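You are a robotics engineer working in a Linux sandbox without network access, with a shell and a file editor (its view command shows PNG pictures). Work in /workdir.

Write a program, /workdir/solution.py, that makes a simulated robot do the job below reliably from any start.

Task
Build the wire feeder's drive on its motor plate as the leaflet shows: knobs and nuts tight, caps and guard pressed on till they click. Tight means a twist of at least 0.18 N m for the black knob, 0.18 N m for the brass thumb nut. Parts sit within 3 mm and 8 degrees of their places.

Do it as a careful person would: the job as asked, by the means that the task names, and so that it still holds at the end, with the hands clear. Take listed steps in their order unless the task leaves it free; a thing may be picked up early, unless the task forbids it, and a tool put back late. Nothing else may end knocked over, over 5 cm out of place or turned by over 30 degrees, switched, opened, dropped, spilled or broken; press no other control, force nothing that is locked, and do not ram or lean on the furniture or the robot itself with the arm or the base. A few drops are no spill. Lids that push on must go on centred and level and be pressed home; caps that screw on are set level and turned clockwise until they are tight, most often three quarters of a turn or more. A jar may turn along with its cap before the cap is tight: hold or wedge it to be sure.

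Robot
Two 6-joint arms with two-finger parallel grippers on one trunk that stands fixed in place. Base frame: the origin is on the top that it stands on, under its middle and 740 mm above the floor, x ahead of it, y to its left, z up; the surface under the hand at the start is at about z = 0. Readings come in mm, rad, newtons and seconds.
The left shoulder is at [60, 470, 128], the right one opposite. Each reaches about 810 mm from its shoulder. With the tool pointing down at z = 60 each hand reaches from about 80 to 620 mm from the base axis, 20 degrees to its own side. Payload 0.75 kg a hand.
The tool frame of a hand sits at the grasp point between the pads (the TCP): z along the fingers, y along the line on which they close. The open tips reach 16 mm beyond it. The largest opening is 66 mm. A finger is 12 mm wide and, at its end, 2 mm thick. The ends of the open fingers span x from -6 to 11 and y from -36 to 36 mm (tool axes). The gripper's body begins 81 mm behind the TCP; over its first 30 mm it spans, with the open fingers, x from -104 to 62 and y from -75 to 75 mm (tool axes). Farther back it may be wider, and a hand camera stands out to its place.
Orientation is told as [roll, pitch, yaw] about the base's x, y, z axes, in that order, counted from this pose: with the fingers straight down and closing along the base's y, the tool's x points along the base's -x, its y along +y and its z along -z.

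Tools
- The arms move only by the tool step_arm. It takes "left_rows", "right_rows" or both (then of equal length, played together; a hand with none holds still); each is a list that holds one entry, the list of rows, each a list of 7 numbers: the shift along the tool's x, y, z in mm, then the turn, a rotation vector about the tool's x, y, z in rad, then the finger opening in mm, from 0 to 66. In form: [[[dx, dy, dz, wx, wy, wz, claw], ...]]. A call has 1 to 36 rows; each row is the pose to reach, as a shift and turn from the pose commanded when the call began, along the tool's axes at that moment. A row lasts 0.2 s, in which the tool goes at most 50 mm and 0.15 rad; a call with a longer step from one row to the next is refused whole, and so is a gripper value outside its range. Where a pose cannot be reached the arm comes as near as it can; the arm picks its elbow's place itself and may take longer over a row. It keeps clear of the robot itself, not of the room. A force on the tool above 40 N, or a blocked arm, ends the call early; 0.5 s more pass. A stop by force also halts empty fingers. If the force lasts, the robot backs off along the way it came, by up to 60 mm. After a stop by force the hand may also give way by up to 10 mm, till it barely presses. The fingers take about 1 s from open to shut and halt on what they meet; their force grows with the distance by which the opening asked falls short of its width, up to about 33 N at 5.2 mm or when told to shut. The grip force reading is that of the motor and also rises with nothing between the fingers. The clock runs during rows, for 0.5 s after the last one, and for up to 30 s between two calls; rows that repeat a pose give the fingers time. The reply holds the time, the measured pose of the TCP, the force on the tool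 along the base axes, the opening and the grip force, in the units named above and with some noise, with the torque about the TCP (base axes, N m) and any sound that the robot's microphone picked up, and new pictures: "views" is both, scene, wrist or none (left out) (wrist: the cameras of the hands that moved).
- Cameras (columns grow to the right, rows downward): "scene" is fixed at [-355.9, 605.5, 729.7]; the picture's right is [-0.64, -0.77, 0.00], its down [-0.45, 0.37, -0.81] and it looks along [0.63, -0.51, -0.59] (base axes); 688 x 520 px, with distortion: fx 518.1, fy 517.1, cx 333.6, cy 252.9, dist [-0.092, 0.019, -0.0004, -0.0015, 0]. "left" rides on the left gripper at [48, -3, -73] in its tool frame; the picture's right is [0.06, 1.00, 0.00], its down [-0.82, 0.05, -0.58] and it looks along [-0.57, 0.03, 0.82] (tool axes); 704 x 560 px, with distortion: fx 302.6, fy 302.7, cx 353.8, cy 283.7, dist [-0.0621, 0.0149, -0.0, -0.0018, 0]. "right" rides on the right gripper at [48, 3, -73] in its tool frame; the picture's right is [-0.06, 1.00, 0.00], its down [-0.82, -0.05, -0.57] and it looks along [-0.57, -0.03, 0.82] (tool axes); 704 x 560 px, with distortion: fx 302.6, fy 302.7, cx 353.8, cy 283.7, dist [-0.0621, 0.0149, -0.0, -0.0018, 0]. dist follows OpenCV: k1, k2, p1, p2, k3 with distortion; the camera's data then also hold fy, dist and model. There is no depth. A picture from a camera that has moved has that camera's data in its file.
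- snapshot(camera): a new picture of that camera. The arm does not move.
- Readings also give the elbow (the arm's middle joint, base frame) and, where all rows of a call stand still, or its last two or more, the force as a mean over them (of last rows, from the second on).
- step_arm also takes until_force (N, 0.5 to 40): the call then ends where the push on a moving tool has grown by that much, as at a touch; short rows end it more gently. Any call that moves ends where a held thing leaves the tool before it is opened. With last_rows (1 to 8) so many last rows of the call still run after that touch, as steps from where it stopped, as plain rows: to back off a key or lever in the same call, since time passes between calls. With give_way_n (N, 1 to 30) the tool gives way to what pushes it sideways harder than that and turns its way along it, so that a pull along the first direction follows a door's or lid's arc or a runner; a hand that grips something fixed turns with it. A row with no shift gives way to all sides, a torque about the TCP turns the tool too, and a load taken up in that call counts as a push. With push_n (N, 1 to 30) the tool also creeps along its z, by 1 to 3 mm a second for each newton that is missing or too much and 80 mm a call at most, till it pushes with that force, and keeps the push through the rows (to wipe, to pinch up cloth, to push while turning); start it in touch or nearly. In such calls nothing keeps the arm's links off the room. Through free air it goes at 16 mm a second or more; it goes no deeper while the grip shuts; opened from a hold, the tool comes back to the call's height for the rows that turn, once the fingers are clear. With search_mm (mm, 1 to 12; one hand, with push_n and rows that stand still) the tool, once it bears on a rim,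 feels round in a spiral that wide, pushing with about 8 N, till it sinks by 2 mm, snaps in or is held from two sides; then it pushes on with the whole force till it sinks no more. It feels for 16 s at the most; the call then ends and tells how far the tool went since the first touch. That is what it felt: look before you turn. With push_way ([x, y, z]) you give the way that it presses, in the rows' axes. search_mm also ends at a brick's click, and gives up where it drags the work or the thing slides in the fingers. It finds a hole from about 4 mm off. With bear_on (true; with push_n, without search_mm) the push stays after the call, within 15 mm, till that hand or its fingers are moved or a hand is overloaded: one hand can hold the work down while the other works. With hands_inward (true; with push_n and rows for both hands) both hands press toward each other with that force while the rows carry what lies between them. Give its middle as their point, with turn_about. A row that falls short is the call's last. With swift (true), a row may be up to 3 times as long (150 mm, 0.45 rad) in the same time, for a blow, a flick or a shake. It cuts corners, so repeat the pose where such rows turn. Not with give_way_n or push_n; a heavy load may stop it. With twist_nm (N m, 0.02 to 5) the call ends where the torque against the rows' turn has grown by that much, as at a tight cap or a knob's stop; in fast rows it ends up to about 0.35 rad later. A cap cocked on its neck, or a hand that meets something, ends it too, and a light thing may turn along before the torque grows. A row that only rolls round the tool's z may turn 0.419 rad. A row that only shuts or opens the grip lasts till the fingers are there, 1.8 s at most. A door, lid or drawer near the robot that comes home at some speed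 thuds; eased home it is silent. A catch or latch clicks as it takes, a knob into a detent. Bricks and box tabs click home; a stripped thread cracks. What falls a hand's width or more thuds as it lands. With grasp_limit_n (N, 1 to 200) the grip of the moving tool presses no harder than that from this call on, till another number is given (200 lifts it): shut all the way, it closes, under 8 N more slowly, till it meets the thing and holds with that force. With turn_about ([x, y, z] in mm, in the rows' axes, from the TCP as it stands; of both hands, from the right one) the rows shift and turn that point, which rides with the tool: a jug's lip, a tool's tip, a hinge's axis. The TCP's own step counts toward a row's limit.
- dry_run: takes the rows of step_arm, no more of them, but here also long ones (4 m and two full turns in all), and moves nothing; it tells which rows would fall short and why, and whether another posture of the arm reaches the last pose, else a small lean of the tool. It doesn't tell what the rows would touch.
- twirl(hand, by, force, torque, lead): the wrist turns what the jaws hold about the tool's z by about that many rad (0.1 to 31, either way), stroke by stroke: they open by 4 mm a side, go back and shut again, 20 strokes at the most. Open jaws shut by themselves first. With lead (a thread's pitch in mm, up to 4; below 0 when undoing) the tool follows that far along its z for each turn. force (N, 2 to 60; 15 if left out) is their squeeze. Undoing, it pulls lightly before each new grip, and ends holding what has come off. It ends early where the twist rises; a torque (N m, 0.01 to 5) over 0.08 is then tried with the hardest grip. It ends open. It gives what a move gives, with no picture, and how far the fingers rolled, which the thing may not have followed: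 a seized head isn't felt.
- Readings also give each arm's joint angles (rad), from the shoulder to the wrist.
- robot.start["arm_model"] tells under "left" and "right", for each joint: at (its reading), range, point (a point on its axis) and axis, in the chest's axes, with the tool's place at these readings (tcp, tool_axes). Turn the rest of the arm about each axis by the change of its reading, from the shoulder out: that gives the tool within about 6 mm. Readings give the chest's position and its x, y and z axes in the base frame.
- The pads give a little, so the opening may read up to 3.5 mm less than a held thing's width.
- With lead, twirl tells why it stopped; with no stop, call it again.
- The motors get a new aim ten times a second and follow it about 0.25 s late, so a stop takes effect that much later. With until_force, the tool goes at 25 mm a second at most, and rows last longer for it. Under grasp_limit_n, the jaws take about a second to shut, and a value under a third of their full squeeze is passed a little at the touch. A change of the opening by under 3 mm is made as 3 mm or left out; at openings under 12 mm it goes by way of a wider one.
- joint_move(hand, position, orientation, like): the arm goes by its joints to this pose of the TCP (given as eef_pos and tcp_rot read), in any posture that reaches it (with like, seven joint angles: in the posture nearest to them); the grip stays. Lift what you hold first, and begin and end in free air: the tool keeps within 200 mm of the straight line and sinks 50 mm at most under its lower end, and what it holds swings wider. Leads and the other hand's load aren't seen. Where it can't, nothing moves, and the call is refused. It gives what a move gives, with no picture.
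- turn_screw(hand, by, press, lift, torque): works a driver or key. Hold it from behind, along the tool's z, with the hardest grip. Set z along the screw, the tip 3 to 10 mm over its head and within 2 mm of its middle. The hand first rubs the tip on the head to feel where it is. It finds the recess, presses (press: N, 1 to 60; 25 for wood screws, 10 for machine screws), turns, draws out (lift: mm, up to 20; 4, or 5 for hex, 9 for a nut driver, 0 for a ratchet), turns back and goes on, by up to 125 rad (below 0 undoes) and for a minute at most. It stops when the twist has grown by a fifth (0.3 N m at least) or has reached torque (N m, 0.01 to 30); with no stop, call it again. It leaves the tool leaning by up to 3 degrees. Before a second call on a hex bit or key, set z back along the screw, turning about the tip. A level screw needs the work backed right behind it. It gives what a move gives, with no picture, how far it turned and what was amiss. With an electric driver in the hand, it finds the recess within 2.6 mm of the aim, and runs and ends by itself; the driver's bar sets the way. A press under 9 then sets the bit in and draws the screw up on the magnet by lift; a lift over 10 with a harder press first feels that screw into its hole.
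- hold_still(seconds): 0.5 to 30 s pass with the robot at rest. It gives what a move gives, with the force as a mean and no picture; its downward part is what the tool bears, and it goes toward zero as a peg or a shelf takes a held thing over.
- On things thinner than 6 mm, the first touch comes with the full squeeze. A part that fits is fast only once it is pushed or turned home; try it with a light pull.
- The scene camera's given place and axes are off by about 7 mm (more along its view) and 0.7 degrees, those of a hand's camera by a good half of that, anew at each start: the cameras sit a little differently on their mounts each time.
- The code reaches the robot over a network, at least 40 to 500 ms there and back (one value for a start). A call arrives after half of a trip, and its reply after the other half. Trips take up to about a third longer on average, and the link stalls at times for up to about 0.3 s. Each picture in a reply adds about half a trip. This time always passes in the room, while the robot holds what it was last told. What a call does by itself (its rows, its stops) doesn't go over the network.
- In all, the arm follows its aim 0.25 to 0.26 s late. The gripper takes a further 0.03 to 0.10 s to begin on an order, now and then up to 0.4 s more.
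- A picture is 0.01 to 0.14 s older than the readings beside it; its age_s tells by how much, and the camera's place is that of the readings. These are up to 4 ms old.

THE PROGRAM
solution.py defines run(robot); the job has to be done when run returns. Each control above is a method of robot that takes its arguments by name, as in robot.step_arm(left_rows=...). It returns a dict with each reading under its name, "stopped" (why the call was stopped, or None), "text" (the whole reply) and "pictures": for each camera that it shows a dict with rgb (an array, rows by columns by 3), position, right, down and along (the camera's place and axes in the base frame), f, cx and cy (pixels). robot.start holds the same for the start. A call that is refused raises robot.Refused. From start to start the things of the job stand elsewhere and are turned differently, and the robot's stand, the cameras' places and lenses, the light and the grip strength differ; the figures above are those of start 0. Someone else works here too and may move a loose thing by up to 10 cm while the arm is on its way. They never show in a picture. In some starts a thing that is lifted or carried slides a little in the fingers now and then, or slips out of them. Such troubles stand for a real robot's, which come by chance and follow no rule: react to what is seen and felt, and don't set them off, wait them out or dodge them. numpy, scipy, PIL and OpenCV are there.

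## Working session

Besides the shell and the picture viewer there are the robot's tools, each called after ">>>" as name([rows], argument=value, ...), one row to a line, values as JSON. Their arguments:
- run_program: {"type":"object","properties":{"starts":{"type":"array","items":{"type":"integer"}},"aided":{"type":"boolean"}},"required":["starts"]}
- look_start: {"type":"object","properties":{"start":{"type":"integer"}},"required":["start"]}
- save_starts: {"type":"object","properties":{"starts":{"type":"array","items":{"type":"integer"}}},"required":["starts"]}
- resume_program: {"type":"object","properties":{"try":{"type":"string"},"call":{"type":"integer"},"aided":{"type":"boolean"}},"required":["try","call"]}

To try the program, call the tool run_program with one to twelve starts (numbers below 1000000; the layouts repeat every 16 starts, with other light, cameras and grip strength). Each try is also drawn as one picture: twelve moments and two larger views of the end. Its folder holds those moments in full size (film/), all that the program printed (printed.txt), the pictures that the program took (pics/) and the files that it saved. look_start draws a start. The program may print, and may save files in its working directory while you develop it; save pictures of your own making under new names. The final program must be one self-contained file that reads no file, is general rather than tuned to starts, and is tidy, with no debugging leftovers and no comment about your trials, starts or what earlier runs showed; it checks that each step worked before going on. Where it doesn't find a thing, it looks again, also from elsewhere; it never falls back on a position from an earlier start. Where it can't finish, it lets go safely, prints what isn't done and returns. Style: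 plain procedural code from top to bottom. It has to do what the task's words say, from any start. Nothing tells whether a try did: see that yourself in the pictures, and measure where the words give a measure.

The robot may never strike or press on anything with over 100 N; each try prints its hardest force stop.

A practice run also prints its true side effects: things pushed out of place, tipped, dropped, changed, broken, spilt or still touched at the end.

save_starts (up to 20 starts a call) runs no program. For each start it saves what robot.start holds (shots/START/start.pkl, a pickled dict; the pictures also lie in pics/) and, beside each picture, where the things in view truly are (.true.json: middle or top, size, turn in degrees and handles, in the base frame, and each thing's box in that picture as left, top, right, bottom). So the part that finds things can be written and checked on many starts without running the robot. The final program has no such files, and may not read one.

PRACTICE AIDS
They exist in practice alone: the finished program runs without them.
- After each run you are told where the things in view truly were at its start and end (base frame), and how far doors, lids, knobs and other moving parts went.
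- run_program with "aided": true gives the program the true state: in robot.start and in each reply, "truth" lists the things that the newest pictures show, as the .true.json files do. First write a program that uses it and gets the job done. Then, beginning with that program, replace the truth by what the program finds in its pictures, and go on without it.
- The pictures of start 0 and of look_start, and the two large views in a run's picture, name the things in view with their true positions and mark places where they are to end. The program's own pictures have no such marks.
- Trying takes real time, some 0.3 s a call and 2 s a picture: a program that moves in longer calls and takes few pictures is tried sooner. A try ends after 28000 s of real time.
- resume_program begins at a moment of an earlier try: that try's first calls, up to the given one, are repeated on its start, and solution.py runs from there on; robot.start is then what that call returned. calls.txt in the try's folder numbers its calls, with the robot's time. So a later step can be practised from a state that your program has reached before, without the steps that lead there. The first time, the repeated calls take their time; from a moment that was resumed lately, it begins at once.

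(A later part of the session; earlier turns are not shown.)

```bash
cd /workdir && ls && wc -l src/* && cat build.sh resume.sh && cat src/90_main.py
```

```text
build.sh
dev
pics
resume.sh
runs
shots
solution.py
src
start0
  179 src/10_geometry.py
   68 src/20_shapes.py
   87 src/22_parts.py
  156 src/30_edges.py
  233 src/40_arm.py
   70 src/45_colours.py
  146 src/50_calibrate.py
  178 src/55_find.py
   73 src/60_handle.py
   76 src/62_stock.py
  155 src/65_pick.py
  136 src/70_seat.py
   87 src/72_fasten.py
   99 src/75_plan.py
  174 src/90_main.py
 1917 total
#!/bin/bash
# usage: build.sh [dev [main.py]]
cd /workdir
if [ "$1" = dev ]; then
  if [ -n "$2" ]; then cat $(ls src/[0-8]*.py) $2 dev/harness.py > solution.py; else cat src/[0-9]*.py dev/harness.py > solution.py; fi
else cat src/[0-9]*.py | grep -v '# dev$' > solution.py; fi
python3 -m py_compile solution.py && rm -rf __pycache__
#!/bin/bash
# usage: resume.sh RUN CALL main.py : embeds the last dumped state at or before CALL
cd /workdir && python3 - "$@" <<'PY'
import sys,glob,pickle,base64,zlib
run,call,main=(sys.argv[1:4]+['src/90_main.py'])[:3]
LOG,N=pickle.load(open(glob.glob(f'runs/*{run}*')[-1]+'/log.pkl','rb'))
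off=([a[1] for n,a,k in N if a[0]=='offset'] or [0])[0]
S=[(n-1+off,a[1]) for n,a,k in N if a[0]=='state']
print('states at',[n for n,_ in S])
n,state=[s for s in S if s[0]<=int(call)][-1]
open('dev/_main.py','w').write((open('src/90_main.py').read() if main!='src/90_main.py' else '')+open(main).read()+'\nimport base64, pickle, zlib\nSTATE = pickle.loads(zlib.decompress(base64.b64decode(%r)))\nOFFSET = %d\n'%(base64.b64encode(zlib.compress(pickle.dumps(state))),n))
print('resume at call',n)
PY
./build.sh dev dev/_main.py


# ---------------------------------------------------------------- the job

STATIONS = ((260, 60, 270, 0, -0.75), (380, 290, 300, 0, -0.25), (260, 300, 310, 0, 0), (100, 270, 310, 0, 0.12))
OTHER_STATIONS = ((420, 120, 220, 0, -0.3), (230, 40, 200, -1.2, 0), (160, 200, 200, -1.5, -0.1), (330, 500, 230, 0, 0),
                  (470, 420, 220, 0, -0.3))


def prepare(job):
    """Finds the plate, learns the arms' flaws from it and takes stock of the table. True if that worked."""
    hands = list(job["hands"].values())
    for hand in hands:
        note_sighting(job, view_of(hand, hand["reading"]["pictures"][hand["name"]]))
    calibrate(job)
    for hand in hands:
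        stow(hand)
    for hand in hands[::-1]:
        if find_plate(job, hand):
            break
        stow(hand)
    else:
        return False
    for hand in (hand, *(other for other in hands if other is not hand)):
        learnt = learn_arm(job, hand) or learn_arm(job, hand)
        stow(hand)
        if not learnt:
            return False
    views = list(survey(job, STATIONS))
    job["leaflet"] = spot_leaflet(views)
    for view in views:
        take_stock(job, view)
    say(twist_of(job['plate']), [surplus(job, k) for k in KINDS])  # dev
    clear_doubts(job, KINDS)
    say([surplus(job, k) for k in KINDS])  # dev
    return True


def look_at_seat(job, seat):
    """The pose on the plate of the part at this seat as a fresh picture shows it, or None."""
    view = view_spot(job, carry(job["plate"] @ seat["place"], (0, 0, seat["kind"]["height"])), 135.0)
    return examine(job, view, seat) if view else None


def note_on_plate(job, kind, place):
    job["loose"].append(dict(kind=kind, place=job["plate"] @ place, merit=1.0, clarity=9.0, checked=True))


def search(job, seat):
    """Looks for a missing part: where it was last, then all over the table. True once none of its kind is missing."""
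    kind = seat["kind"]

    def found():
        clear_doubts(job, (kind,))
        return surplus(job, kind) >= 0

    spot = job["last_seen"].get(kind["name"])
    say('search', kind['name'], spot)  # dev
    if spot is not None and np.linalg.norm((spot - carry(job["plate"], seat["place"][:3, 3]))[:2]) < 40:
        place = look_at_seat(job, seat)
        if place is not None:
            note_on_plate(job, kind, place)
            return True
    for distance in () if spot is None else (200.0, 300.0, 250.0):
        look_at(job, spot, distance)
        if found():
            return True
    for stations in (STATIONS, OTHER_STATIONS):
        for view in survey(job, stations):
            take_stock(job, view)
            if surplus(job, kind) >= 0 and found():
                return True
    return False


def fetch(job, seat):
    """Gets a part for this seat into a hand. Returns that hand and the pose on the plate to bring it to, or None."""
    kind = seat["kind"]
    for _ in range(12):
        clear_doubts(job, (kind,))
        if surplus(job, kind) < 0 and not search(job, seat):
            return None
        ways = ways_to_seat(job, seat)
        parts = sorted((part for part in job["loose"] if part["kind"] is kind), key=lambda part: -part["merit"])
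        parts = parts[:len(parts) - max(0, surplus(job, kind))]
        parts.sort(key=lambda part: -seat["side"] * part["place"][1, 3])
        parts = [part for part in parts if on_plate(part["place"])] or parts
        if not ways:
            return None
        for part in parts:
            plan = plan_direct(job, part, ways)
            if plan:
                _, hand, grasp, place = plan
                say('direct', hand['name'], plan[0], max(w[0] for w in ways))  # dev
                if pick(job, hand, part, grasp):
                    return hand, place
                break
        else:
            hand, grasp = plan_pick(job, parts[0])
            say('shift', hand and hand['name'])  # dev
            if hand is None:
                look_again(job, parts[0])
            elif pick(job, hand, parts[0], grasp):
                put_down(job, hand, ways)
                if holding(hand):
                    return None
    return None


def follow_arm(job, seat):
    """Moves the seat of a pressure roll or cap to where its arm's pin stands."""
    arm = next(part for part in job["mounted"] if part["kind"] is ARM and part["side"] == seat["side"])
    seat["place"] = flat(*carry(arm["place"], (ARM_LENGTH, 0, 0))[:2], seat["place"][2, 3])


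def mount(job, seat):
    """Puts a part in this seat and makes it fast. True once that was felt or heard, and seen."""
    kind = seat["kind"]
    if kind in (PRESSURE_ROLL, CAP):
        follow_arm(job, seat)
    for _ in range(7):
        fetched = fetch(job, seat)
        if not fetched:
            return False
        hand, place = fetched
        hand["heard"] = ""
        tool = insert(job, hand, place)
        if not holding(hand):
            continue
        if tool is None:
            say('not inserted')  # dev
            put_down(job, hand, ways_to_seat(job, seat))
            if holding(hand):
                return False
            continue
        fast = fasten(job, hand, kind, tool)
        job["last_seen"][kind["name"]] = tool[:3, 3] * (1, 1, 0)
        place = examine(job, look(hand), seat)
        if place is None or not at_home(seat, place):
            place = look_at_seat(job, seat)
        say('mounted?', kind['name'], fast, place is not None and at_home(seat, place))  # dev
        if place is not None and fast and at_home(seat, place):
            if kind is ARM or kind is KNOB:
                seat["place"] = flat(*seat["place"][:3, 3], yaw_of(place))
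            job["mounted"].append(seat)
            return True
        if place is not None:
            note_on_plate(job, kind, place)
    return False


def build(job):
    """Follows the leaflet. Returns the names of the parts that are not in their places."""
    seats = sum(leaflet_steps(), [])
    if 'STATE' not in globals():  # dev
      if not prepare(job):  # dev
        return [seat["kind"]["name"] for seat in seats]  # dev
    dump(job)  # dev
    seats = seats[len(job['mounted']):]  # dev
    while seats and mount(job, seats[0]):
        seats.pop(0)
        dump(job)  # dev
    return [seat["kind"]["name"] for seat in seats]


def run(robot):
    last_seen = {}
    job = dict(hands={name: new_hand(robot, name, last_seen) for name in ("left", "right")} if 'STATE' not in globals() else None, last_seen=last_seen,
               sightings=[], plate=np.eye(4), leaflet=None, loose=[], mounted=[], viewpoints=[])
    job = restore(robot, STATE) if 'STATE' in globals() else job  # dev
    undone = build(job)
    for hand in job["hands"].values():
        park(job, hand)
    print("Not done: " + ", ".join(undone) if undone else "The drive is built.")
```

```bash
cd /workdir && cat src/10_geometry.py src/20_shapes.py src/22_parts.py
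```

```text
import cv2
import numpy as np
from scipy.optimize import least_squares
from scipy.spatial import ConvexHull
from scipy.spatial.transform import Rotation


# ---------------------------------------------------------------- poses (4 x 4, mm)

def turn(vector):
    return Rotation.from_rotvec(np.asarray(vector, float)).as_matrix()


def turn_of(matrix):
    return Rotation.from_matrix(matrix[:3, :3]).as_rotvec()


def pose(shift=(0, 0, 0), rotation=(0, 0, 0)):
    """A pose from a shift and a rotation vector or matrix."""
    result = np.eye(4)
    result[:3, :3] = turn(rotation) if np.ndim(rotation) == 1 else rotation
    result[:3, 3] = shift
    return result


def flat(x, y, z=0.0, yaw=0.0):
    return pose((x, y, z), (0, 0, yaw))


def inverse(frame):
    return pose(-frame[:3, :3].T @ frame[:3, 3], frame[:3, :3].T)


def carry(frame, points):
    return np.asarray(points, float) @ frame[:3, :3].T + frame[:3, 3]


def twist_of(frame):
    return np.r_[frame[:3, 3], turn_of(frame)]


def unit(vectors):
    vectors = np.asarray(vectors, float)
    return vectors / np.maximum(np.linalg.norm(vectors, axis=-1, keepdims=True), 1e-9)


def yaw_of(frame):
    return np.arctan2(frame[1, 0] - frame[0, 1], frame[0, 0] + frame[1, 1])


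def tilt_of(frame):
    return np.arccos(np.clip(frame[2, 2], -1, 1))


def levelled(frame):
    return flat(*frame[:3, 3], yaw_of(frame))


def wrap(angle, period=2 * np.pi):
    return (angle + period / 2) % period - period / 2


# ---------------------------------------------------------------- shapes made of convex solids

def circle(radius, z, x=0.0, y=0.0, corners=32):
    angles = np.arange(corners) * 2 * np.pi / corners
    return np.c_[x + radius * np.cos(angles), y + radius * np.sin(angles), np.full(corners, float(z))]


def lathe(*profile, x=0.0, y=0.0, corners=32):
    """The corners of an upright round solid with this profile of (radius, z)."""
    return np.vstack([circle(radius, z, x, y, corners) for radius, z in profile])


def spout(z, *profile, corners=12):
    """The corners of a round solid that lies along x at height z; profile is of (radius, x)."""
    return lathe(*profile, corners=corners)[:, [2, 0, 1]] + (0, 0, z)


def block(xs, ys, zs):
    return np.array([(x, y, z) for x in xs for y in ys for z in zs], float)


def along_lines(starts, ends, spacing):
    """Evenly spread points on the lines, their directions, and the line that each lies on."""
    counts = np.maximum(1, np.round(np.linalg.norm(ends - starts, axis=1) / spacing)).astype(int)
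    line = np.repeat(np.arange(len(counts)), counts)
    share = np.concatenate([(np.arange(count) + 0.5) / count for count in counts])
    return starts[line] + (ends - starts)[line] * share[:, None], unit(ends - starts)[line], line


def make_shape(solids, marks=(), hidden=(), spacing=1.5):
    """solids: convex point sets; marks: closed outlines on upper faces; hidden: solids that only block the view."""
    bodies, edges = [], []
    for number, corners in enumerate([*solids, *hidden]):
        hull = ConvexHull(corners)
        middle = (corners.min(0) + corners.max(0)) / 2
        bodies.append(dict(planes=np.unique(hull.equations.round(5), axis=0), corners=corners[hull.vertices],
                           middle=middle, radius=np.linalg.norm(corners - middle, axis=1).max()))
        if number >= len(solids):
            continue
        face, side = np.nonzero(hull.neighbors > np.arange(len(hull.neighbors))[:, None])
        first, second = hull.equations[face, :3], hull.equations[hull.neighbors[face, side], :3]
        real = (first * second).sum(1) < 0.9999
        ends = [corners[hull.simplices[face, (side + k) % 3]][real] for k in (1, 2)]
        points, tangents, line = along_lines(*ends, spacing)
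        edges.append((points, tangents, first[real][line], second[real][line], np.zeros(len(line), bool)))
    for mark in marks:
        points, tangents, line = along_lines(mark, np.roll(mark, 1, 0), spacing)
        up = np.tile((0.0, 0.0, 1.0), (len(line), 1))
        edges.append((points, tangents, up, up, np.ones(len(line), bool)))
    return gather_shape(edges, bodies)


def gather_shape(edges, bodies):
    corners = np.vstack([body["corners"] for body in bodies])
    return dict(zip(("points", "tangents", "first", "second", "painted"), map(np.concatenate, zip(*edges))),
                bodies=bodies, corners=corners, radius=np.linalg.norm(corners, axis=1).max())


def join_shapes(things):
    """One shape made of these (shape, pose)."""
    edges, bodies = [], []
    for shape, place in things:
        turned = [shape[name] @ place[:3, :3].T for name in ("tangents", "first", "second")]
        edges.append((carry(place, shape["points"]), *turned, shape["painted"]))
        bodies += [dict(body, planes=body["planes"] @ inverse(place), corners=carry(place, body["corners"]),
                        middle=carry(place, body["middle"])) for body in shape["bodies"]]
    return gather_shape(edges, bodies)


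def gap_to(shape, points, enough):
    """About how near the points come to the shape; below 0 one is inside."""
    points = points[(points ** 2).sum(1) < (shape["radius"] + max(enough, 0)) ** 2]
    for body in shape["bodies"] if len(points) else ():
        near = points[((points - body["middle"]) ** 2).sum(1) < (body["radius"] + max(enough, 0)) ** 2]
        if len(near):
            enough = min(enough, (near @ body["planes"][:, :3].T + body["planes"][:, 3]).max(1).min())
    return enough


def clearance(movers, things, enough):
    """The least gap between two lists of (shape, pose), or enough if it is wider."""
    for shape, place in movers:
        for other, spot in things:
            if np.linalg.norm(place[:3, 3] - spot[:3, 3]) < shape["radius"] + other["radius"] + enough:
                relative = inverse(spot) @ place
                enough = gap_to(other, carry(relative, shape["points"]), enough)
                enough = gap_to(shape, carry(inverse(relative), other["points"][::3]), enough)
    return enough


def crosses(shape, origins, ways, near, far, margin=0.0):
    """Which of the lines origin + s * way, near < s < far, pass through the shape, grown by margin."""
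    hit = np.zeros(len(origins), bool)
    for body in shape["bodies"]:
        offsets = body["middle"] - origins
        gaps = (offsets ** 2).sum(1) - (offsets * ways).sum(1) ** 2
        index = np.nonzero(~hit & (gaps < (body["radius"] + abs(margin)) ** 2))[0]
        if len(index) == 0:
            continue
        normals = body["planes"][:, :3].T
        slope = ways[index] @ normals + 1e-9
        reach = (margin - body["planes"][:, 3] - origins[index] @ normals) / slope
        enter = np.maximum(np.where(slope < 0, reach, -1e9).max(1), near)
        leave = np.minimum(np.where(slope > 0, reach, 1e9).min(1), np.broadcast_to(far, len(hit))[index])
        hit[index] = enter < leave
    return hit


def blocked(points, blockers):
    """Which points (camera frame) are hidden by the blockers: (shape, pose in the camera frame, margin)."""
    hidden = np.zeros(len(points), bool)
    for shape, place, margin in blockers:
        back = inverse(place)
        local = carry(back, points)
        ways = back[:3, 3] - local
        hidden |= crosses(shape, local, unit(ways), 0.3, np.linalg.norm(ways, axis=1), margin)
    return hidden


# ---------------------------------------------------------------- the plate, the parts and the hand

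PLATE_HEIGHT = 50.0
GEAR_POST, PINION_POST, ARM_POST = (-10.7, 32.1), (-29.8, 0.0), (42.05, 74.1)
STOP_PIN, GUARD_PIN, POCKET = (42.2, 26.5), (-36.0, 60.0), (7.95, 71.85)


def slab(half_x, half_y, radius, z):
    """The outline of a rectangle with round corners."""
    angles = np.radians(np.arange(0, 91, 15))
    corner = np.c_[half_x - radius * (1 - np.cos(angles)), half_y - radius * (1 - np.sin(angles))]
    outline = np.vstack([corner, (corner * (-1, 1))[::-1], -corner, (corner * (1, -1))[::-1]])
    return np.c_[outline, np.full(len(outline), float(z))]


def post(place, side, height, radius, tip):
    return lathe((radius, 0), (radius, height - 2.5), (tip, height), x=place[0], y=side * place[1], corners=16)


def plate_shape():
    """Origin in the middle of the top face, x toward the motor."""
    solids = [np.vstack([slab(60.9, 98.9, 9.4, 0), slab(62, 100, 10.5, -1.1), slab(62, 100, 10.5, -8)]),
              post(PINION_POST, 1, 19.3, 4, 2.85)]
    for side in (1, -1):
        solids += [post(ARM_POST, side, 35.2, 4, 2.85), post(GEAR_POST, side, 33.3, 4, 2.85),
                   post(STOP_PIN, side, 8.3, 3, 1.5), post(GUARD_PIN, side, 12.4, 2.95, 1.7)]
        for y in (POCKET[1], 0, -POCKET[1]):
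            solids += [block(side * np.array([7.25, 9.85]), (-4.4, 4.4), (0, 4.6)) + (POCKET[0], y, 0),
                       block((-3.9, 3.9), side * np.array([9.4, 12.0]), (0, 4.6)) + (POCKET[0], y, 0)]
    arrow = np.array([(55.7, 0.15, 0), (55.7, -22.3, 0), (59.65, -22.3, 0), (54.6, -35.25, 0),
                      (49.55, -22.3, 0), (53.45, -22.3, 0), (53.45, 0.15, 0)])
    motor = spout(-24, (25, 66), (25, 140), corners=16) + (0, -8, 0)
    foot = block((-70, 70), (-110, 110), (-PLATE_HEIGHT, 4 - PLATE_HEIGHT))
    return make_shape(solids, [arrow], [motor, foot, block((-58, 66), (-92, 92), (-46, -8.5))], spacing=2.0)


def leaflet_shape():
    """A tent of card. Origin in the middle of its front edge, x away from the robot."""
    tent = np.array([(x, y, z) for x, z in ((0, 3), (149.5, 262), (192, 0)) for y in (-210, 210)], float)
    cells = [np.array([(0.5 * up - 0.3, y, 3 + 0.866 * up) for y, up in ((-half, low), (half, low), (half, high), (-half, high))])
             for half, low, high in ((202, 7, 269), (101, 7, 269), (202, 94, 182))]
    return make_shape([tent], cells, spacing=8.0)


def finger_solids():
    """The finger on the side of +y when shut: its tapering end, its knuckle and its root."""
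    end = np.vstack([block((-3.2, 7.2), (0.2, 2.5), (16,)), block((18.4,), (4.1, 26.5), (-40,)),
                     block((-26.2,), (6.8, 33), (-56,))])
    knuckle = lathe((11.8, 4.6), (11.8, 26), x=14.4, y=-50.1, corners=16)[:, [0, 2, 1]]
    return end, knuckle, block((-30, 20), (4.5, 30), (-81, -48))


def both_fingers(solids, width):
    return [(solid + (0, width / 2, 0)) * (1, side, 1) for solid in solids for side in (1, -1)]


PLATE = plate_shape()
LEAFLET = leaflet_shape()
MAST = make_shape([lathe((48, 0), (48, 32), corners=16),
                   np.vstack([circle(38, 32, corners=12), circle(38, 500, x=-100, corners=12)])], spacing=6.0)
STAND = make_shape([carry(flat(0, 0, 0, np.pi / 8), lathe((116, 0), (116, 10), corners=8)),
                    lathe((88, 10), (88, 165), corners=12), block((-200, 0), (-50, 50), (0, 70))], spacing=6.0)
LIMB = make_shape([lathe((48, -40), (48, 345), corners=8)], spacing=20.0)
FINGER = make_shape(finger_solids(), spacing=3.0)
PALM = make_shape([block((-104, 62), (-75, 75), (-81, -125)), block((30, 80), (-25, 25), (-59, -100)),
                   lathe((45, -125), (45, -230), corners=12)], spacing=8.0)


def make_kind(name, solids, colours, grip, width, marks=(), coats=(), period=0.0, closing=None, ends=((0, 0, 0),),
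              start=0.0):
    """A kind of part, with its origin under its axis.

    colours: one for each solid; coats: coloured areas on top; grip: where the fingertips' middle takes it;
    width: its width there; period: the turn after which it looks the same (0 for round parts);
    closing: the hand's yaw at which the fingers meet its flat sides (None if any will do);
    ends: the points that have to meet the seat; start: how far over its seat it rests till it is turned or pressed.
    """
    shape = make_shape(solids, marks, spacing=1.2)
    low, high = shape["corners"].min(0), shape["corners"].max(0)
    return dict(name=name, shape=shape, solids=list(zip(solids, colours)), coats=coats, grip=np.array(grip, float),
                width=width, period=period, height=high[2], middle=(low + high) / 2, half=(high - low) / 2,
                size=(high - low).max(), closing=closing, keyed=len(ends) > 1, bite=0.5 if closing is None else 2.0,
                ends=np.array(ends, float), start=start)


def wheel_kind(name, colour, radius, thickness, hub, height):
    return make_kind(name, [lathe((radius, 0), (radius, thickness)), lathe((hub, thickness), (hub, height))],
                     [colour] * 2, (0, 0, thickness + 3.5), 2 * hub, [circle(4.1, height)])


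def roll_kind(name, colour, ring_colour, radius, bevel, outer, inner, bore):
    rings = [circle(size, 12) for size in (outer, inner, bore)]
    return make_kind(name, [lathe((radius - bevel, 0), (radius, bevel), (radius, 12 - bevel), (radius - bevel, 12))],
                     [colour], (0, 0, 4.5), 2 * radius, rings, [(rings[0], ring_colour), (rings[1], colour)])


def guide_kind(name, colour, spouts, period):
    return make_kind(name, [block((-8.8, 8.8), (-6.75, 6.75), (0, 26.9)), *spouts], [colour] * (1 + len(spouts)),
                     (0, 0, 15.0), 13.6, period=period, closing=0.0, ends=((9, 0, 0), (-9, 0, 0)))


def end_guide_kind(name, colour, nozzle):
    return guide_kind(name, colour, [spout(15.7, (nozzle, 8.9), (1.6, 24.2)), spout(15.7, (4.2, -8.9), (4.2, -15.6)),
                                     spout(15.7, (6, -15.6), (6, -21.7))], 2 * np.pi)


ARM_LENGTH, ARM_SWING = 45.0, np.radians(19.6)
GEAR = wheel_kind("white gear", "white", 24.4, 9.7, 7.6, 22)
PINION = wheel_kind("brass pinion", "brass", 15.0, 9.0, 7.1, 20)
INLET = end_guide_kind("blue inlet guide", "blue", 3.4)
MIDDLE = guide_kind("black middle guide", "dark", [spout(15.3, (3.6, 8.9 * end), (1.5, 18 * end)) for end in (1, -1)], np.pi)
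OUTLET = end_guide_kind("brass outlet guide", "brass", 2.6)
DRIVE_ROLL = roll_kind("yellow drive roll", "dark", "brass", 18.7, 1.9, 15.5, 11.6, 9.3)
PRESSURE_ROLL = roll_kind("silver pressure roll", "silver", "dark", 18.3, 1.5, 15.0, 11.6, 6.3)
KNOB = make_kind("black knob", [lathe((10.2, 0), (10.2, 14.7)), lathe((14.1, 14.7), (14.1, 26.2), (12.4, 28), corners=8)],
                 ["dark"] * 2, (0, 0, 18.0), 25.4, period=np.pi / 4, start=8.0)
NUT = make_kind("brass thumb nut", [lathe((8.1, 0), (8.1, 7.3)), lathe((12.7, 7.3), (12.7, 17.4), (10.4, 18))],
                ["brass"] * 2, (0, 0, 10.0), 25.4, [circle(4.3, 18)], start=8.6)
CAP = make_kind("red cap", [lathe((9, 0), (9, 12.3), (5.2, 13.5), (1, 14))], ["red"], (0, 0, 4.5), 18.0, start=0.8)
ARM = make_kind("green pressure arm",
                [lathe((11, 0), (11, 22.8)), block((0, ARM_LENGTH), (-7.4, 7.4), (0, 8.7)),
                 lathe((12.3, 0), (12.3, 9.1), x=ARM_LENGTH), lathe((5, 9.1), (5, 22.8), x=ARM_LENGTH, corners=16),
                 lathe((2.8, 22.8), (2.8, 31), x=ARM_LENGTH, corners=12)],
                ["green"] * 3 + ["silver"] * 2, (0, 0, 12.5), 22.0, [circle(4.3, 22.8)], period=2 * np.pi,
                ends=((0, 0, 0), (ARM_LENGTH / 2, 0, 0)))
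GUARD = make_kind("orange gear guard",
                  [block((-17.4, 2.4), (-61.8, 61.8), (0, 23.3)), block((2.4, 12.9), (-13.8, 13.8), (20.5, 23.3)),
                   *(lathe((6.1, 0), (6.1, 23.9), y=y, corners=24) for y in (60, -60)),
                   block((-13, 0.9), (-13.4, 13.4), (23.3, 35))],
                  ["orange"] * 5, (-6.05, 0, 26.5), 13.9, [circle(4.1, 23.95, y=y, corners=16) for y in (60, -60)],
                  period=2 * np.pi, closing=np.pi / 2, ends=((0, 60, 0), (0, -60, 0)), start=1.5)
KINDS = (GEAR, PINION, INLET, MIDDLE, OUTLET, DRIVE_ROLL, KNOB, ARM, NUT, PRESSURE_ROLL, CAP, GUARD)
THREADED, PRESSED = (KNOB, NUT), (CAP, GUARD)


def seat(kind, spot, side=1, z=0.0, yaw=0.0):
    return dict(kind=kind, place=flat(spot[0], side * spot[1], z, yaw), side=side)


def leaflet_steps():
    """The parts' places on the plate, step by step. Rolls and caps ride on the arms, and their places follow them."""
    pin = np.array(ARM_POST) - ARM_LENGTH * np.array([np.sin(ARM_SWING), np.cos(ARM_SWING)])
    sides = (1, -1)
    return [[*(seat(GEAR, GEAR_POST, side) for side in sides), seat(PINION, PINION_POST)],
            [seat(MIDDLE, POCKET, 0, yaw=np.pi / 2), seat(INLET, POCKET, 1, yaw=-np.pi / 2),
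             seat(OUTLET, POCKET, -1, yaw=np.pi / 2)],
            [seat(DRIVE_ROLL, GEAR_POST, side, 10.0) for side in sides],
            [seat(KNOB, GEAR_POST, side, 22.0) for side in sides],
            [seat(ARM, ARM_POST, side, yaw=-side * (np.pi / 2 + ARM_SWING)) for side in sides],
            [seat(NUT, ARM_POST, side, 23.6) for side in sides],
            [seat(PRESSURE_ROLL, pin, side, 10.0) for side in sides],
            [seat(CAP, pin, side, 22.8) for side in sides],
            [seat(GUARD, GUARD_PIN, 0)]]
```

```bash
cd /workdir && cat src/30_edges.py src/40_arm.py
```

```text
# ---------------------------------------------------------------- fitting shapes to the edges in a picture

def pixels(view, points):
    """Where points of the camera frame lie in the picture."""
    depth = np.maximum(points[..., 2], 1.0)
    x, y = np.clip(points[..., 0] / depth, -2, 2), np.clip(points[..., 1] / depth, -2, 2)
    k1, k2, p1, p2, k3 = view["dist"]
    r2 = x * x + y * y
    gain = 1 + r2 * (k1 + r2 * (k2 + r2 * k3))
    return np.stack([view["f"] * (x * gain + 2 * p1 * x * y + p2 * (r2 + 2 * x * x)) + view["cx"],
                     view["fy"] * (y * gain + p1 * (r2 + 2 * y * y) + 2 * p2 * x * y) + view["cy"]], -1)


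def rays(view, spots):
    """The lines of sight (camera frame, depth 1) through these pixels."""
    lens = np.array([[view["f"], 0, view["cx"]], [0, view["fy"], view["cy"]], [0, 0, 1.0]])
    plain = cv2.undistortPoints(np.asarray(spots, float).reshape(-1, 1, 2), lens, np.asarray(view["dist"], float))
    return np.c_[plain[:, 0], np.ones(len(plain))]


def in_frame(view, spots, border=3):
    height, width = view["rgb"].shape[:2]
    return ((spots >= border) & (spots <= (width - 1 - border, height - 1 - border))).all(-1)


def sample(image, spots):
    spots = spots.astype(np.float32)
    return cv2.remap(image, spots[..., 0], spots[..., 1], cv2.INTER_LINEAR, borderMode=cv2.BORDER_REPLICATE)


def seen_edges(view, shape, place, blockers=()):
    """The shape's visible edge points, their directions, and how surely each shows as an edge."""
    eye = inverse(place)[:3, 3]
    ways = unit(eye - shape["points"])
    first, second = (ways * shape["first"]).sum(1) > 0, (ways * shape["second"]).sum(1) > 0
    sharp = shape["painted"] | ((shape["first"] * shape["second"]).sum(1) < 0.6)
    steep = np.abs((ways * shape["tangents"]).sum(1)) < 0.97
    index = np.nonzero(((first != second) | (first & second & sharp)) & steep)[0]
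    seen = carry(place, shape["points"][index])
    index = index[in_frame(view, pixels(view, seen)) & (seen[:, 2] > 5)]
    index = index[~blocked(carry(place, shape["points"][index]), [(shape, place, -0.05), *blockers])]
    points, ways = shape["points"][index], ways[index]
    outward = unit(shape["first"][index] + shape["second"][index])
    outward = unit(outward - ways * (outward * ways).sum(1, keepdims=True))
    free = (first != second)[index] & ~crosses(shape, points + 0.4 * outward, -ways, -1e3, 1e3)
    weights = np.where(free | shape["painted"][index], 1.0, np.where((first != second)[index], 0.4, 0.25))
    return points, shape["tangents"][index], weights


def edge_normals(view, points, tangents):
    spots = pixels(view, points)
    along = unit(pixels(view, points + 0.1 * tangents) - spots)
    return spots, along[:, ::-1] * (1, -1)


def edge_strength(view, spots, normals):
    """How strongly the colour changes across the normals, 0 to 1; changes along them count against it."""
    tensor = sample(view["tensor"], spots)
    nx, ny = normals[..., 0], normals[..., 1]
    across = tensor[..., 0] * nx * nx + 2 * tensor[..., 1] * nx * ny + tensor[..., 2] * ny * ny
    return np.sqrt(np.maximum(across - 2 * (tensor[..., 0] + tensor[..., 2] - across), 0))


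def prepare_edges(view):
    """Adds the colour gradients' outer product to the view; dark and bright areas count alike."""
    view["gain"] = np.float32(165 / max(np.percentile(view["rgb"][:230], 70), 10))
    image = cv2.GaussianBlur(40 * np.log(view["rgb"].astype(np.float32) * view["gain"] + 50), (0, 0), 0.8)
    across, down = (cv2.Scharr(image, cv2.CV_32F, *order, scale=1 / 32) for order in ((1, 0), (0, 1)))
    view["tensor"] = np.dstack([(across * across).sum(2), (across * down).sum(2), (down * down).sum(2)])
    view["grain"] = 0.6 + 2.0 * np.sqrt(np.percentile(view["tensor"][..., 0] + view["tensor"][..., 2], 40))


def nearest_edges(view, spots, normals, reach):
    """For each spot the distance along its normal to the likeliest edge, and how clear that edge is (0 to 1)."""
    steps = np.arange(-np.ceil(reach + 1.5), np.ceil(reach + 1.5) + 0.1, 0.5)
    strength = edge_strength(view, spots[:, None] + normals[:, None] * steps[:, None], normals[:, None])
    strength = cv2.GaussianBlur(strength.astype(np.float32), (5, 1), 1.0)
    left, middle, right = strength[:, :-2], strength[:, 1:-1], strength[:, 2:]
    clear = np.where((middle >= left) & (middle > right), middle ** 2 / (middle ** 2 + view["grain"] ** 2), 0)
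    merit = clear * np.sqrt(middle) * np.exp(-(steps[1:-1] / reach) ** 2)
    pick = (np.arange(len(spots)), merit.argmax(1))
    bend = np.minimum(left[pick] - 2 * middle[pick] + right[pick], -1e-6)
    return steps[1:-1][pick[1]] + np.clip(0.25 * (left[pick] - right[pick]) / bend, -0.3, 0.3), clear[pick]


def edge_slopes(view, place, points, normals):
    """How far the points move along their normals in the picture for a shift and a turn of the shape."""
    seen = carry(place, points)
    spots = pixels(view, seen)
    shift = np.stack([((pixels(view, seen + 0.01 * axis) - spots) * normals).sum(1) * 100 for axis in place[:3, :3].T], 1)
    return np.c_[shift, np.cross(points, shift)]


def fit_shape(view, shape, guess, doubt, reaches, blockers=(), start=None):
    """Moves the shape from its guessed pose (camera frame) onto the picture's edges.

    doubt: how far the guess may be off along and about the shape's axes; reaches: pixels searched in each round.
    Returns the pose, the share of the edges that are confirmed, and what the picture tells (inverse covariance).
    """
    place = guess if start is None else start
    trust = np.diag(1 / np.asarray(doubt, float) ** 2)
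    told = np.zeros((6, 6))
    for reach in reaches:
        points, tangents, weights = seen_edges(view, shape, place, blockers)
        if len(points) < 12:
            return place, 0.0, told
        spots, normals = edge_normals(view, carry(place, points), tangents @ place[:3, :3].T)
        offsets, clear = nearest_edges(view, spots, normals, reach)
        slopes = edge_slopes(view, place, points, normals)
        back, step = twist_of(inverse(place) @ guess), np.zeros(6)
        for softness in np.array([1.0, 0.5, 0.3, 0.25]) * reach + 0.25:
            agree = clear / (1 + ((offsets - slopes @ step) / softness) ** 2) ** 2
            pull = slopes.T * weights * agree / (1 + 0.15 * reach ** 2)
            told = pull @ slopes
            step = np.linalg.solve(told + trust, pull @ offsets + trust @ back)
        place = place @ pose(step[:3], step[3:])
    agree = clear * np.exp(-((offsets - slopes @ step) / 1.3) ** 2)
    return place, (weights * agree).sum() / weights.sum(), told


def edge_maps(view, blur):
    """For eight directions, how clear an edge runs near each pixel."""
    if ("maps", blur) not in view:
        tensor = view["tensor"]
        maps = []
        for angle in np.arange(8) * np.pi / 8:
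            nx, ny = np.float32(np.cos(angle)), np.float32(np.sin(angle))
            across = tensor[..., 0] * nx * nx + 2 * tensor[..., 1] * nx * ny + tensor[..., 2] * ny * ny
            power = np.maximum(across - 2 * (tensor[..., 0] + tensor[..., 2] - across), 0)
            maps.append(cv2.GaussianBlur(power / (power + np.float32(2 * view["grain"] ** 2)), (0, 0), blur))
        view["maps", blur] = np.array(maps)
    return view["maps", blur]


def lattice(x, y, z, step):
    """All shifts in such steps that go no farther than x, y and z."""
    axes = [step * np.arange(-int(span / step), int(span / step) + 1) for span in (x, y, z)]
    return np.stack(np.meshgrid(*axes), -1).reshape(-1, 3)


def shift_shape(view, shape, place, shifts, blockers=(), blur=1.5):
    """The pose, moved by the shift (shape's axes) that lays the shape best on the edges, and how well (0 to 1)."""
    points, tangents, weights = seen_edges(view, shape, place, blockers)
    if len(points) < 12:
        return place, 0.0
    every = slice(None, None, 1 + len(points) // 200)
    points, weights = carry(place, points[every]), weights[every]
    normals = edge_normals(view, points, tangents[every] @ place[:3, :3].T)[1]
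    directions = np.round(np.arctan2(normals[:, 1], normals[:, 0]) * 8 / np.pi).astype(int) % 8
    spots = np.round(pixels(view, points + (shifts @ place[:3, :3].T)[:, None])).astype(int)
    maps = edge_maps(view, blur)
    votes = maps[directions, spots[..., 1] % maps.shape[1], spots[..., 0] % maps.shape[2]] * in_frame(view, spots)
    votes = votes @ weights / weights.sum()
    return place @ pose(shifts[votes.argmax()]), votes.max()


# ---------------------------------------------------------------- the arms

UPPER_ARM, FOREARM, WRIST = 305.9, 300.0, 200.0
LOWEST_JOINTS = np.array([-2.95, -1.55, 0.25, -2.9, 0.05, -2.95])
HIGHEST_JOINTS = np.array([2.95, 1.37, 2.82, 2.9, 2.14, 2.95])
DOWN = pose(rotation=np.diag([-1.0, 1.0, -1.0]))
MIRROR = np.diag([1.0, -1.0, 1.0, 1.0])
OPEN = 66.0

# How far each flaw of an arm may go: joint zeros, sag, lean of the base, link lengths, the camera's seat.
FLAW_DOUBT = np.r_[[0.045] * 6, [0.015] * 3, [0.012] * 2, [2.0] * 2, [3.5] * 3, [0.006] * 3]
NO_FLAWS = np.zeros(len(FLAW_DOUBT))
# A fine move starts this far from its goal, so that friction always holds the joints on the same side.
RUN_IN = np.array([0.007, -0.012, -0.014, -0.012, 0.016, 0.010])


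def new_hand(robot, name, last_seen):
    hand = dict(robot=robot, name=name, side=1 if name == "left" else -1, reading=robot.start,
                claw=OPEN, flaws=NO_FLAWS, held=None, backed=np.zeros(6), heard="", last_seen=last_seen)
    hand["shoulder"] = np.array([60.0, 470.0 * hand["side"], 128.0])
    hand["mount"] = inverse(read_tool(hand)) @ given_camera(robot.start["pictures"][name])
    return hand


def read(hand, name):
    return hand["reading"][hand["name"] + "_" + name]


def read_tool(hand):
    return pose(read(hand, "eef_pos"), Rotation.from_euler("xyz", read(hand, "tcp_rot")).as_matrix()) @ DOWN


def given_camera(picture):
    left, _, right = np.linalg.svd(np.array([picture["right"], picture["down"], picture["along"]], float).T)
    return pose(picture["position"], left @ right)


def hinge(axis, angle, length=0.0):
    """A turn about y (axis 1) or z (axis 2), followed by a step along the new z."""
    c, s = np.cos(angle), np.sin(angle)
    if axis == 1:
        return np.array([[c, 0, s, s * length], [0, 1, 0, 0], [-s, 0, c, c * length], [0, 0, 0, 1]])
    return np.array([[c, -s, 0, 0], [s, c, 0, 0], [0, 0, 1, length], [0, 0, 0, 1]])


def tool_at(hand, joints, flaws=NO_FLAWS):
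    """The tool's pose at these joint angles; with no flaws, the pose that the robot reads."""
    upper, fore, wrist = np.sin(np.cumsum(joints[[1, 2, 4]]))
    angles = joints + flaws[:6]
    angles[[1, 2, 4]] += flaws[6:9] * (0.75 * upper + 0.45 * fore + 0.1 * wrist - 0.8, fore + 0.25 * wrist - 1, wrist)
    return (pose(hand["shoulder"], (*flaws[9:11], 0)) @ hinge(2, angles[0]) @ hinge(1, angles[1], UPPER_ARM + flaws[11])
            @ hinge(1, angles[2], FOREARM + flaws[12]) @ hinge(2, angles[3]) @ hinge(1, angles[4])
            @ hinge(2, angles[5], WRIST))


def plain_joints(hand, tool):
    x, y, z = tool[:3, 3] - WRIST * tool[:3, 2] - hand["shoulder"]
    bend = np.arccos(np.clip((x * x + y * y + z * z - UPPER_ARM ** 2 - FOREARM ** 2) / (2 * UPPER_ARM * FOREARM), -1, 1))
    lean = np.arctan2(np.hypot(x, y), z) - np.arctan2(FOREARM * np.sin(bend), UPPER_ARM + FOREARM * np.cos(bend))
    waist = np.arctan2(y, x)
    rest = (hinge(2, waist) @ hinge(1, lean + bend))[:3, :3].T @ tool[:3, :3]
    return np.array([waist, lean, bend, np.arctan2(rest[1, 2], rest[0, 2]), np.arccos(np.clip(rest[2, 2], -1, 1)),
                     np.arctan2(rest[2, 1], -rest[2, 0])])


def joints_now(hand):
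    return plain_joints(hand, read_tool(hand))


def joints_for(hand, tool):
    """The joint readings at which the tool truly has this pose."""
    wanted = joints = plain_joints(hand, tool)
    for _ in range(3):
        joints = wrap(joints + wrap(wanted - plain_joints(hand, tool_at(hand, joints, hand["flaws"]))))
    return joints


def tool_now(hand):
    return tool_at(hand, joints_now(hand), hand["flaws"])


def camera_seat(hand, flaws):
    """The camera's pose in the tool's frame."""
    return pose(flaws[13:16]) @ hand["mount"] @ pose(rotation=flaws[16:19])


def joint_room(hand, tool):
    """How far (rad) the joints stay from their ends at this pose; below 0 it is out of reach."""
    joints = joints_for(hand, tool)
    return min((joints - LOWEST_JOINTS).min(), (HIGHEST_JOINTS - joints).min())


def upright(x, y, z, yaw=0.0, pitch=0.0, roll=0.0):
    """A tool pose with the fingers down; a pitch below 0 points them ahead."""
    return flat(x, y, z, yaw) @ pose(rotation=(0, pitch, 0)) @ pose(rotation=(roll, 0, 0)) @ DOWN


def raised(frame, height):
    return pose((0, 0, height)) @ frame


def between(start, goal, count):
    """So many poses in even steps from one pose to another."""
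    change = twist_of(inverse(start) @ goal)
    return [start @ pose(share * change[:3], share * change[3:]) for share in np.arange(1, count + 1) / count]


def aim_for(hand, joints):
    """The pose to ask for to get these joint readings: joints that back off have to be led by their slack."""
    reach = np.hypot(*(tool_at(hand, joints)[:2, 3] - hand["shoulder"][:2]))
    slack = np.sign(RUN_IN) * (0.007, 0.032 * min(reach / 500, 1), 0.013, 0.006, 0.004, 0.006)
    return tool_at(hand, joints + hand["backed"] * slack)


def send(hand, rows, **options):
    """Plays these rows (shift and turn) with the hand's opening. False if something stopped them."""
    rows = [[*map(float, row), float(hand["claw"])] for row in rows]
    hand["reading"] = hand["robot"].step_arm(**{hand["name"] + "_rows": [rows]}, **options)
    hand["heard"] += str(hand["reading"].get("heard", ""))
    return not hand["reading"]["stopped"]


def still(count=1):
    return np.zeros((count, 6))


def play(hand, path, rest=0, **options):
    """Runs the arm through these joint readings, and waits for so many rows at the last."""
    joints = joints_now(hand)
    aims = [aim_for(hand, joints)]
    for before, after in zip([joints, *path], path):
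        hand["backed"] = np.clip(hand["backed"] + np.sign(RUN_IN) * wrap(after - before) / 0.004, 0, 1)
        aim = aim_for(hand, after)
        step = twist_of(inverse(aims[-1]) @ aim)
        aims += between(aims[-1], aim, 1 + int(max(np.linalg.norm(step[:3]) / 49.5, np.linalg.norm(step[3:]) / 0.149)))
    aims += aims[-1:] * rest
    return all(send(hand, [twist_of(inverse(aims[first]) @ aim) for aim in aims[first + 1:first + 37]], **options)
               for first in range(0, len(aims) - 1, 36))


def arc(hand, start, goal, speed):
    """Joint readings on the way between two; the tool swings round the shoulder and eases in and out."""
    ends = [hinge(2, -joints[0]) @ pose(-hand["shoulder"]) @ tool_at(hand, joints * (1, 1, 1, 1, 1, 0))
            for joints in (start, goal)]
    change, swing = turn_of(inverse(ends[0]) @ ends[1]), goal - start
    length = np.linalg.norm(ends[1][:3, 3] - ends[0][:3, 3]) + abs(swing[0]) * max(abs(end[0, 3]) for end in ends)
    angle = np.linalg.norm(change) + abs(swing[0] - swing[5]) + 0.5 * abs(swing[0])
    count = int(np.ceil(1.3 * max(length / speed, angle / 0.135, 0.5)))
    even = np.arange(1, count + 1) / count
    return [plain_joints(hand, pose(hand["shoulder"]) @ hinge(2, start[0] + share * swing[0])
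                         @ pose((1 - share) * ends[0][:3, 3] + share * ends[1][:3, 3], ends[0][:3, :3] @ turn(share * change))
                         @ hinge(2, start[5] + share * swing[5])) for share in even - 0.045 * np.sin(2 * np.pi * even)]


def joints_within(hand, tool):
    return np.clip(joints_for(hand, tool), LOWEST_JOINTS - 0.05, HIGHEST_JOINTS + 0.05)


def go(hand, tool, speed=42.0, rest=0):
    """Brings the tool to about this true pose. False if something stopped it."""
    return play(hand, arc(hand, joints_now(hand), joints_within(hand, tool), speed), rest)


def glide(hand, tool, step=2.5, rest=1, **options):
    """Moves the tool slowly and straight to this true pose. False if something stopped it."""
    ends = read_tool(hand), tool_at(hand, joints_within(hand, tool))
    change = twist_of(inverse(ends[0]) @ ends[1])
    count = 1 + int(max(np.linalg.norm(change[:3]), 100 * np.linalg.norm(change[3:])) / step)
    return play(hand, [plain_joints(hand, place) for place in between(*ends, count)], rest, **options)


def side_miss(hand, tool, points):
    """How far these points of the tool's frame are, at worst, beside where they would be with the tool at this pose."""
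    return np.linalg.norm((carry(tool_now(hand), points) - carry(tool, points))[:, :2], axis=1).max()


def settle(hand, tool, within, tries, points=((0, 0, 16),)):
    """Brings the tool to this true pose, from a little above, until the points are within so many mm of their places."""
    goal = joints_for(hand, tool)
    for attempt in range(tries):
        if side_miss(hand, tool, points) < within * (1 + 0.15 * attempt) and abs(tool_now(hand)[2, 3] - tool[2, 3]) < 2.5:
            break
        path = arc(hand, joints_now(hand), goal + RUN_IN, 25.0) + [goal + share * RUN_IN for share in (1, 0.7, 0.45, 0.2, 0)]
        if not play(hand, path, rest=1):
            return False
    return True


def set_claw(hand, width, **options):
    hand["claw"] = float(np.clip(width, 0, OPEN))
    send(hand, still(), **options)
    return read(hand, "width")


def finger_places(tool, width):
    return [tool @ flip @ pose((0, width / 2, 0)) for flip in (np.eye(4), MIRROR)]


def look(hand):
    """A picture from the hand's camera, with the readings that belong to it."""
    send(hand, still(), views="wrist")
    return view_of(hand, hand["reading"]["pictures"][hand["name"]])


def view_of(hand, picture):
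    view = dict(picture, hand=hand, joints=joints_now(hand), width=read(hand, "width"))
    prepare_edges(view)
    return view


def camera_of(view, flaws=None):
    hand = view["hand"]
    flaws = hand["flaws"] if flaws is None else flaws
    return tool_at(hand, view["joints"], flaws) @ camera_seat(hand, flaws)


def fingers_in(view, margin=0.7):
    """The fingers, as blockers of the view."""
    tool = inverse(camera_seat(view["hand"], view["hand"]["flaws"]))
    return [(FINGER, place, margin) for place in finger_places(tool, view["width"])]


def aiming(hand, target, distance, attitude, row=130):
    """The tool pose, turned as attitude, from which the camera sees the target that far off and in that row."""
    seat = camera_seat(hand, hand["flaws"])
    spot = carry(seat, distance * unit((0, (row - 280) / 300, 1)))
    return pose(np.asarray(target, float) - attitude[:3, :3] @ spot, attitude[:3, :3])


def drawn_back(tool, distance):
    return tool @ pose((0, 0, -distance))
```

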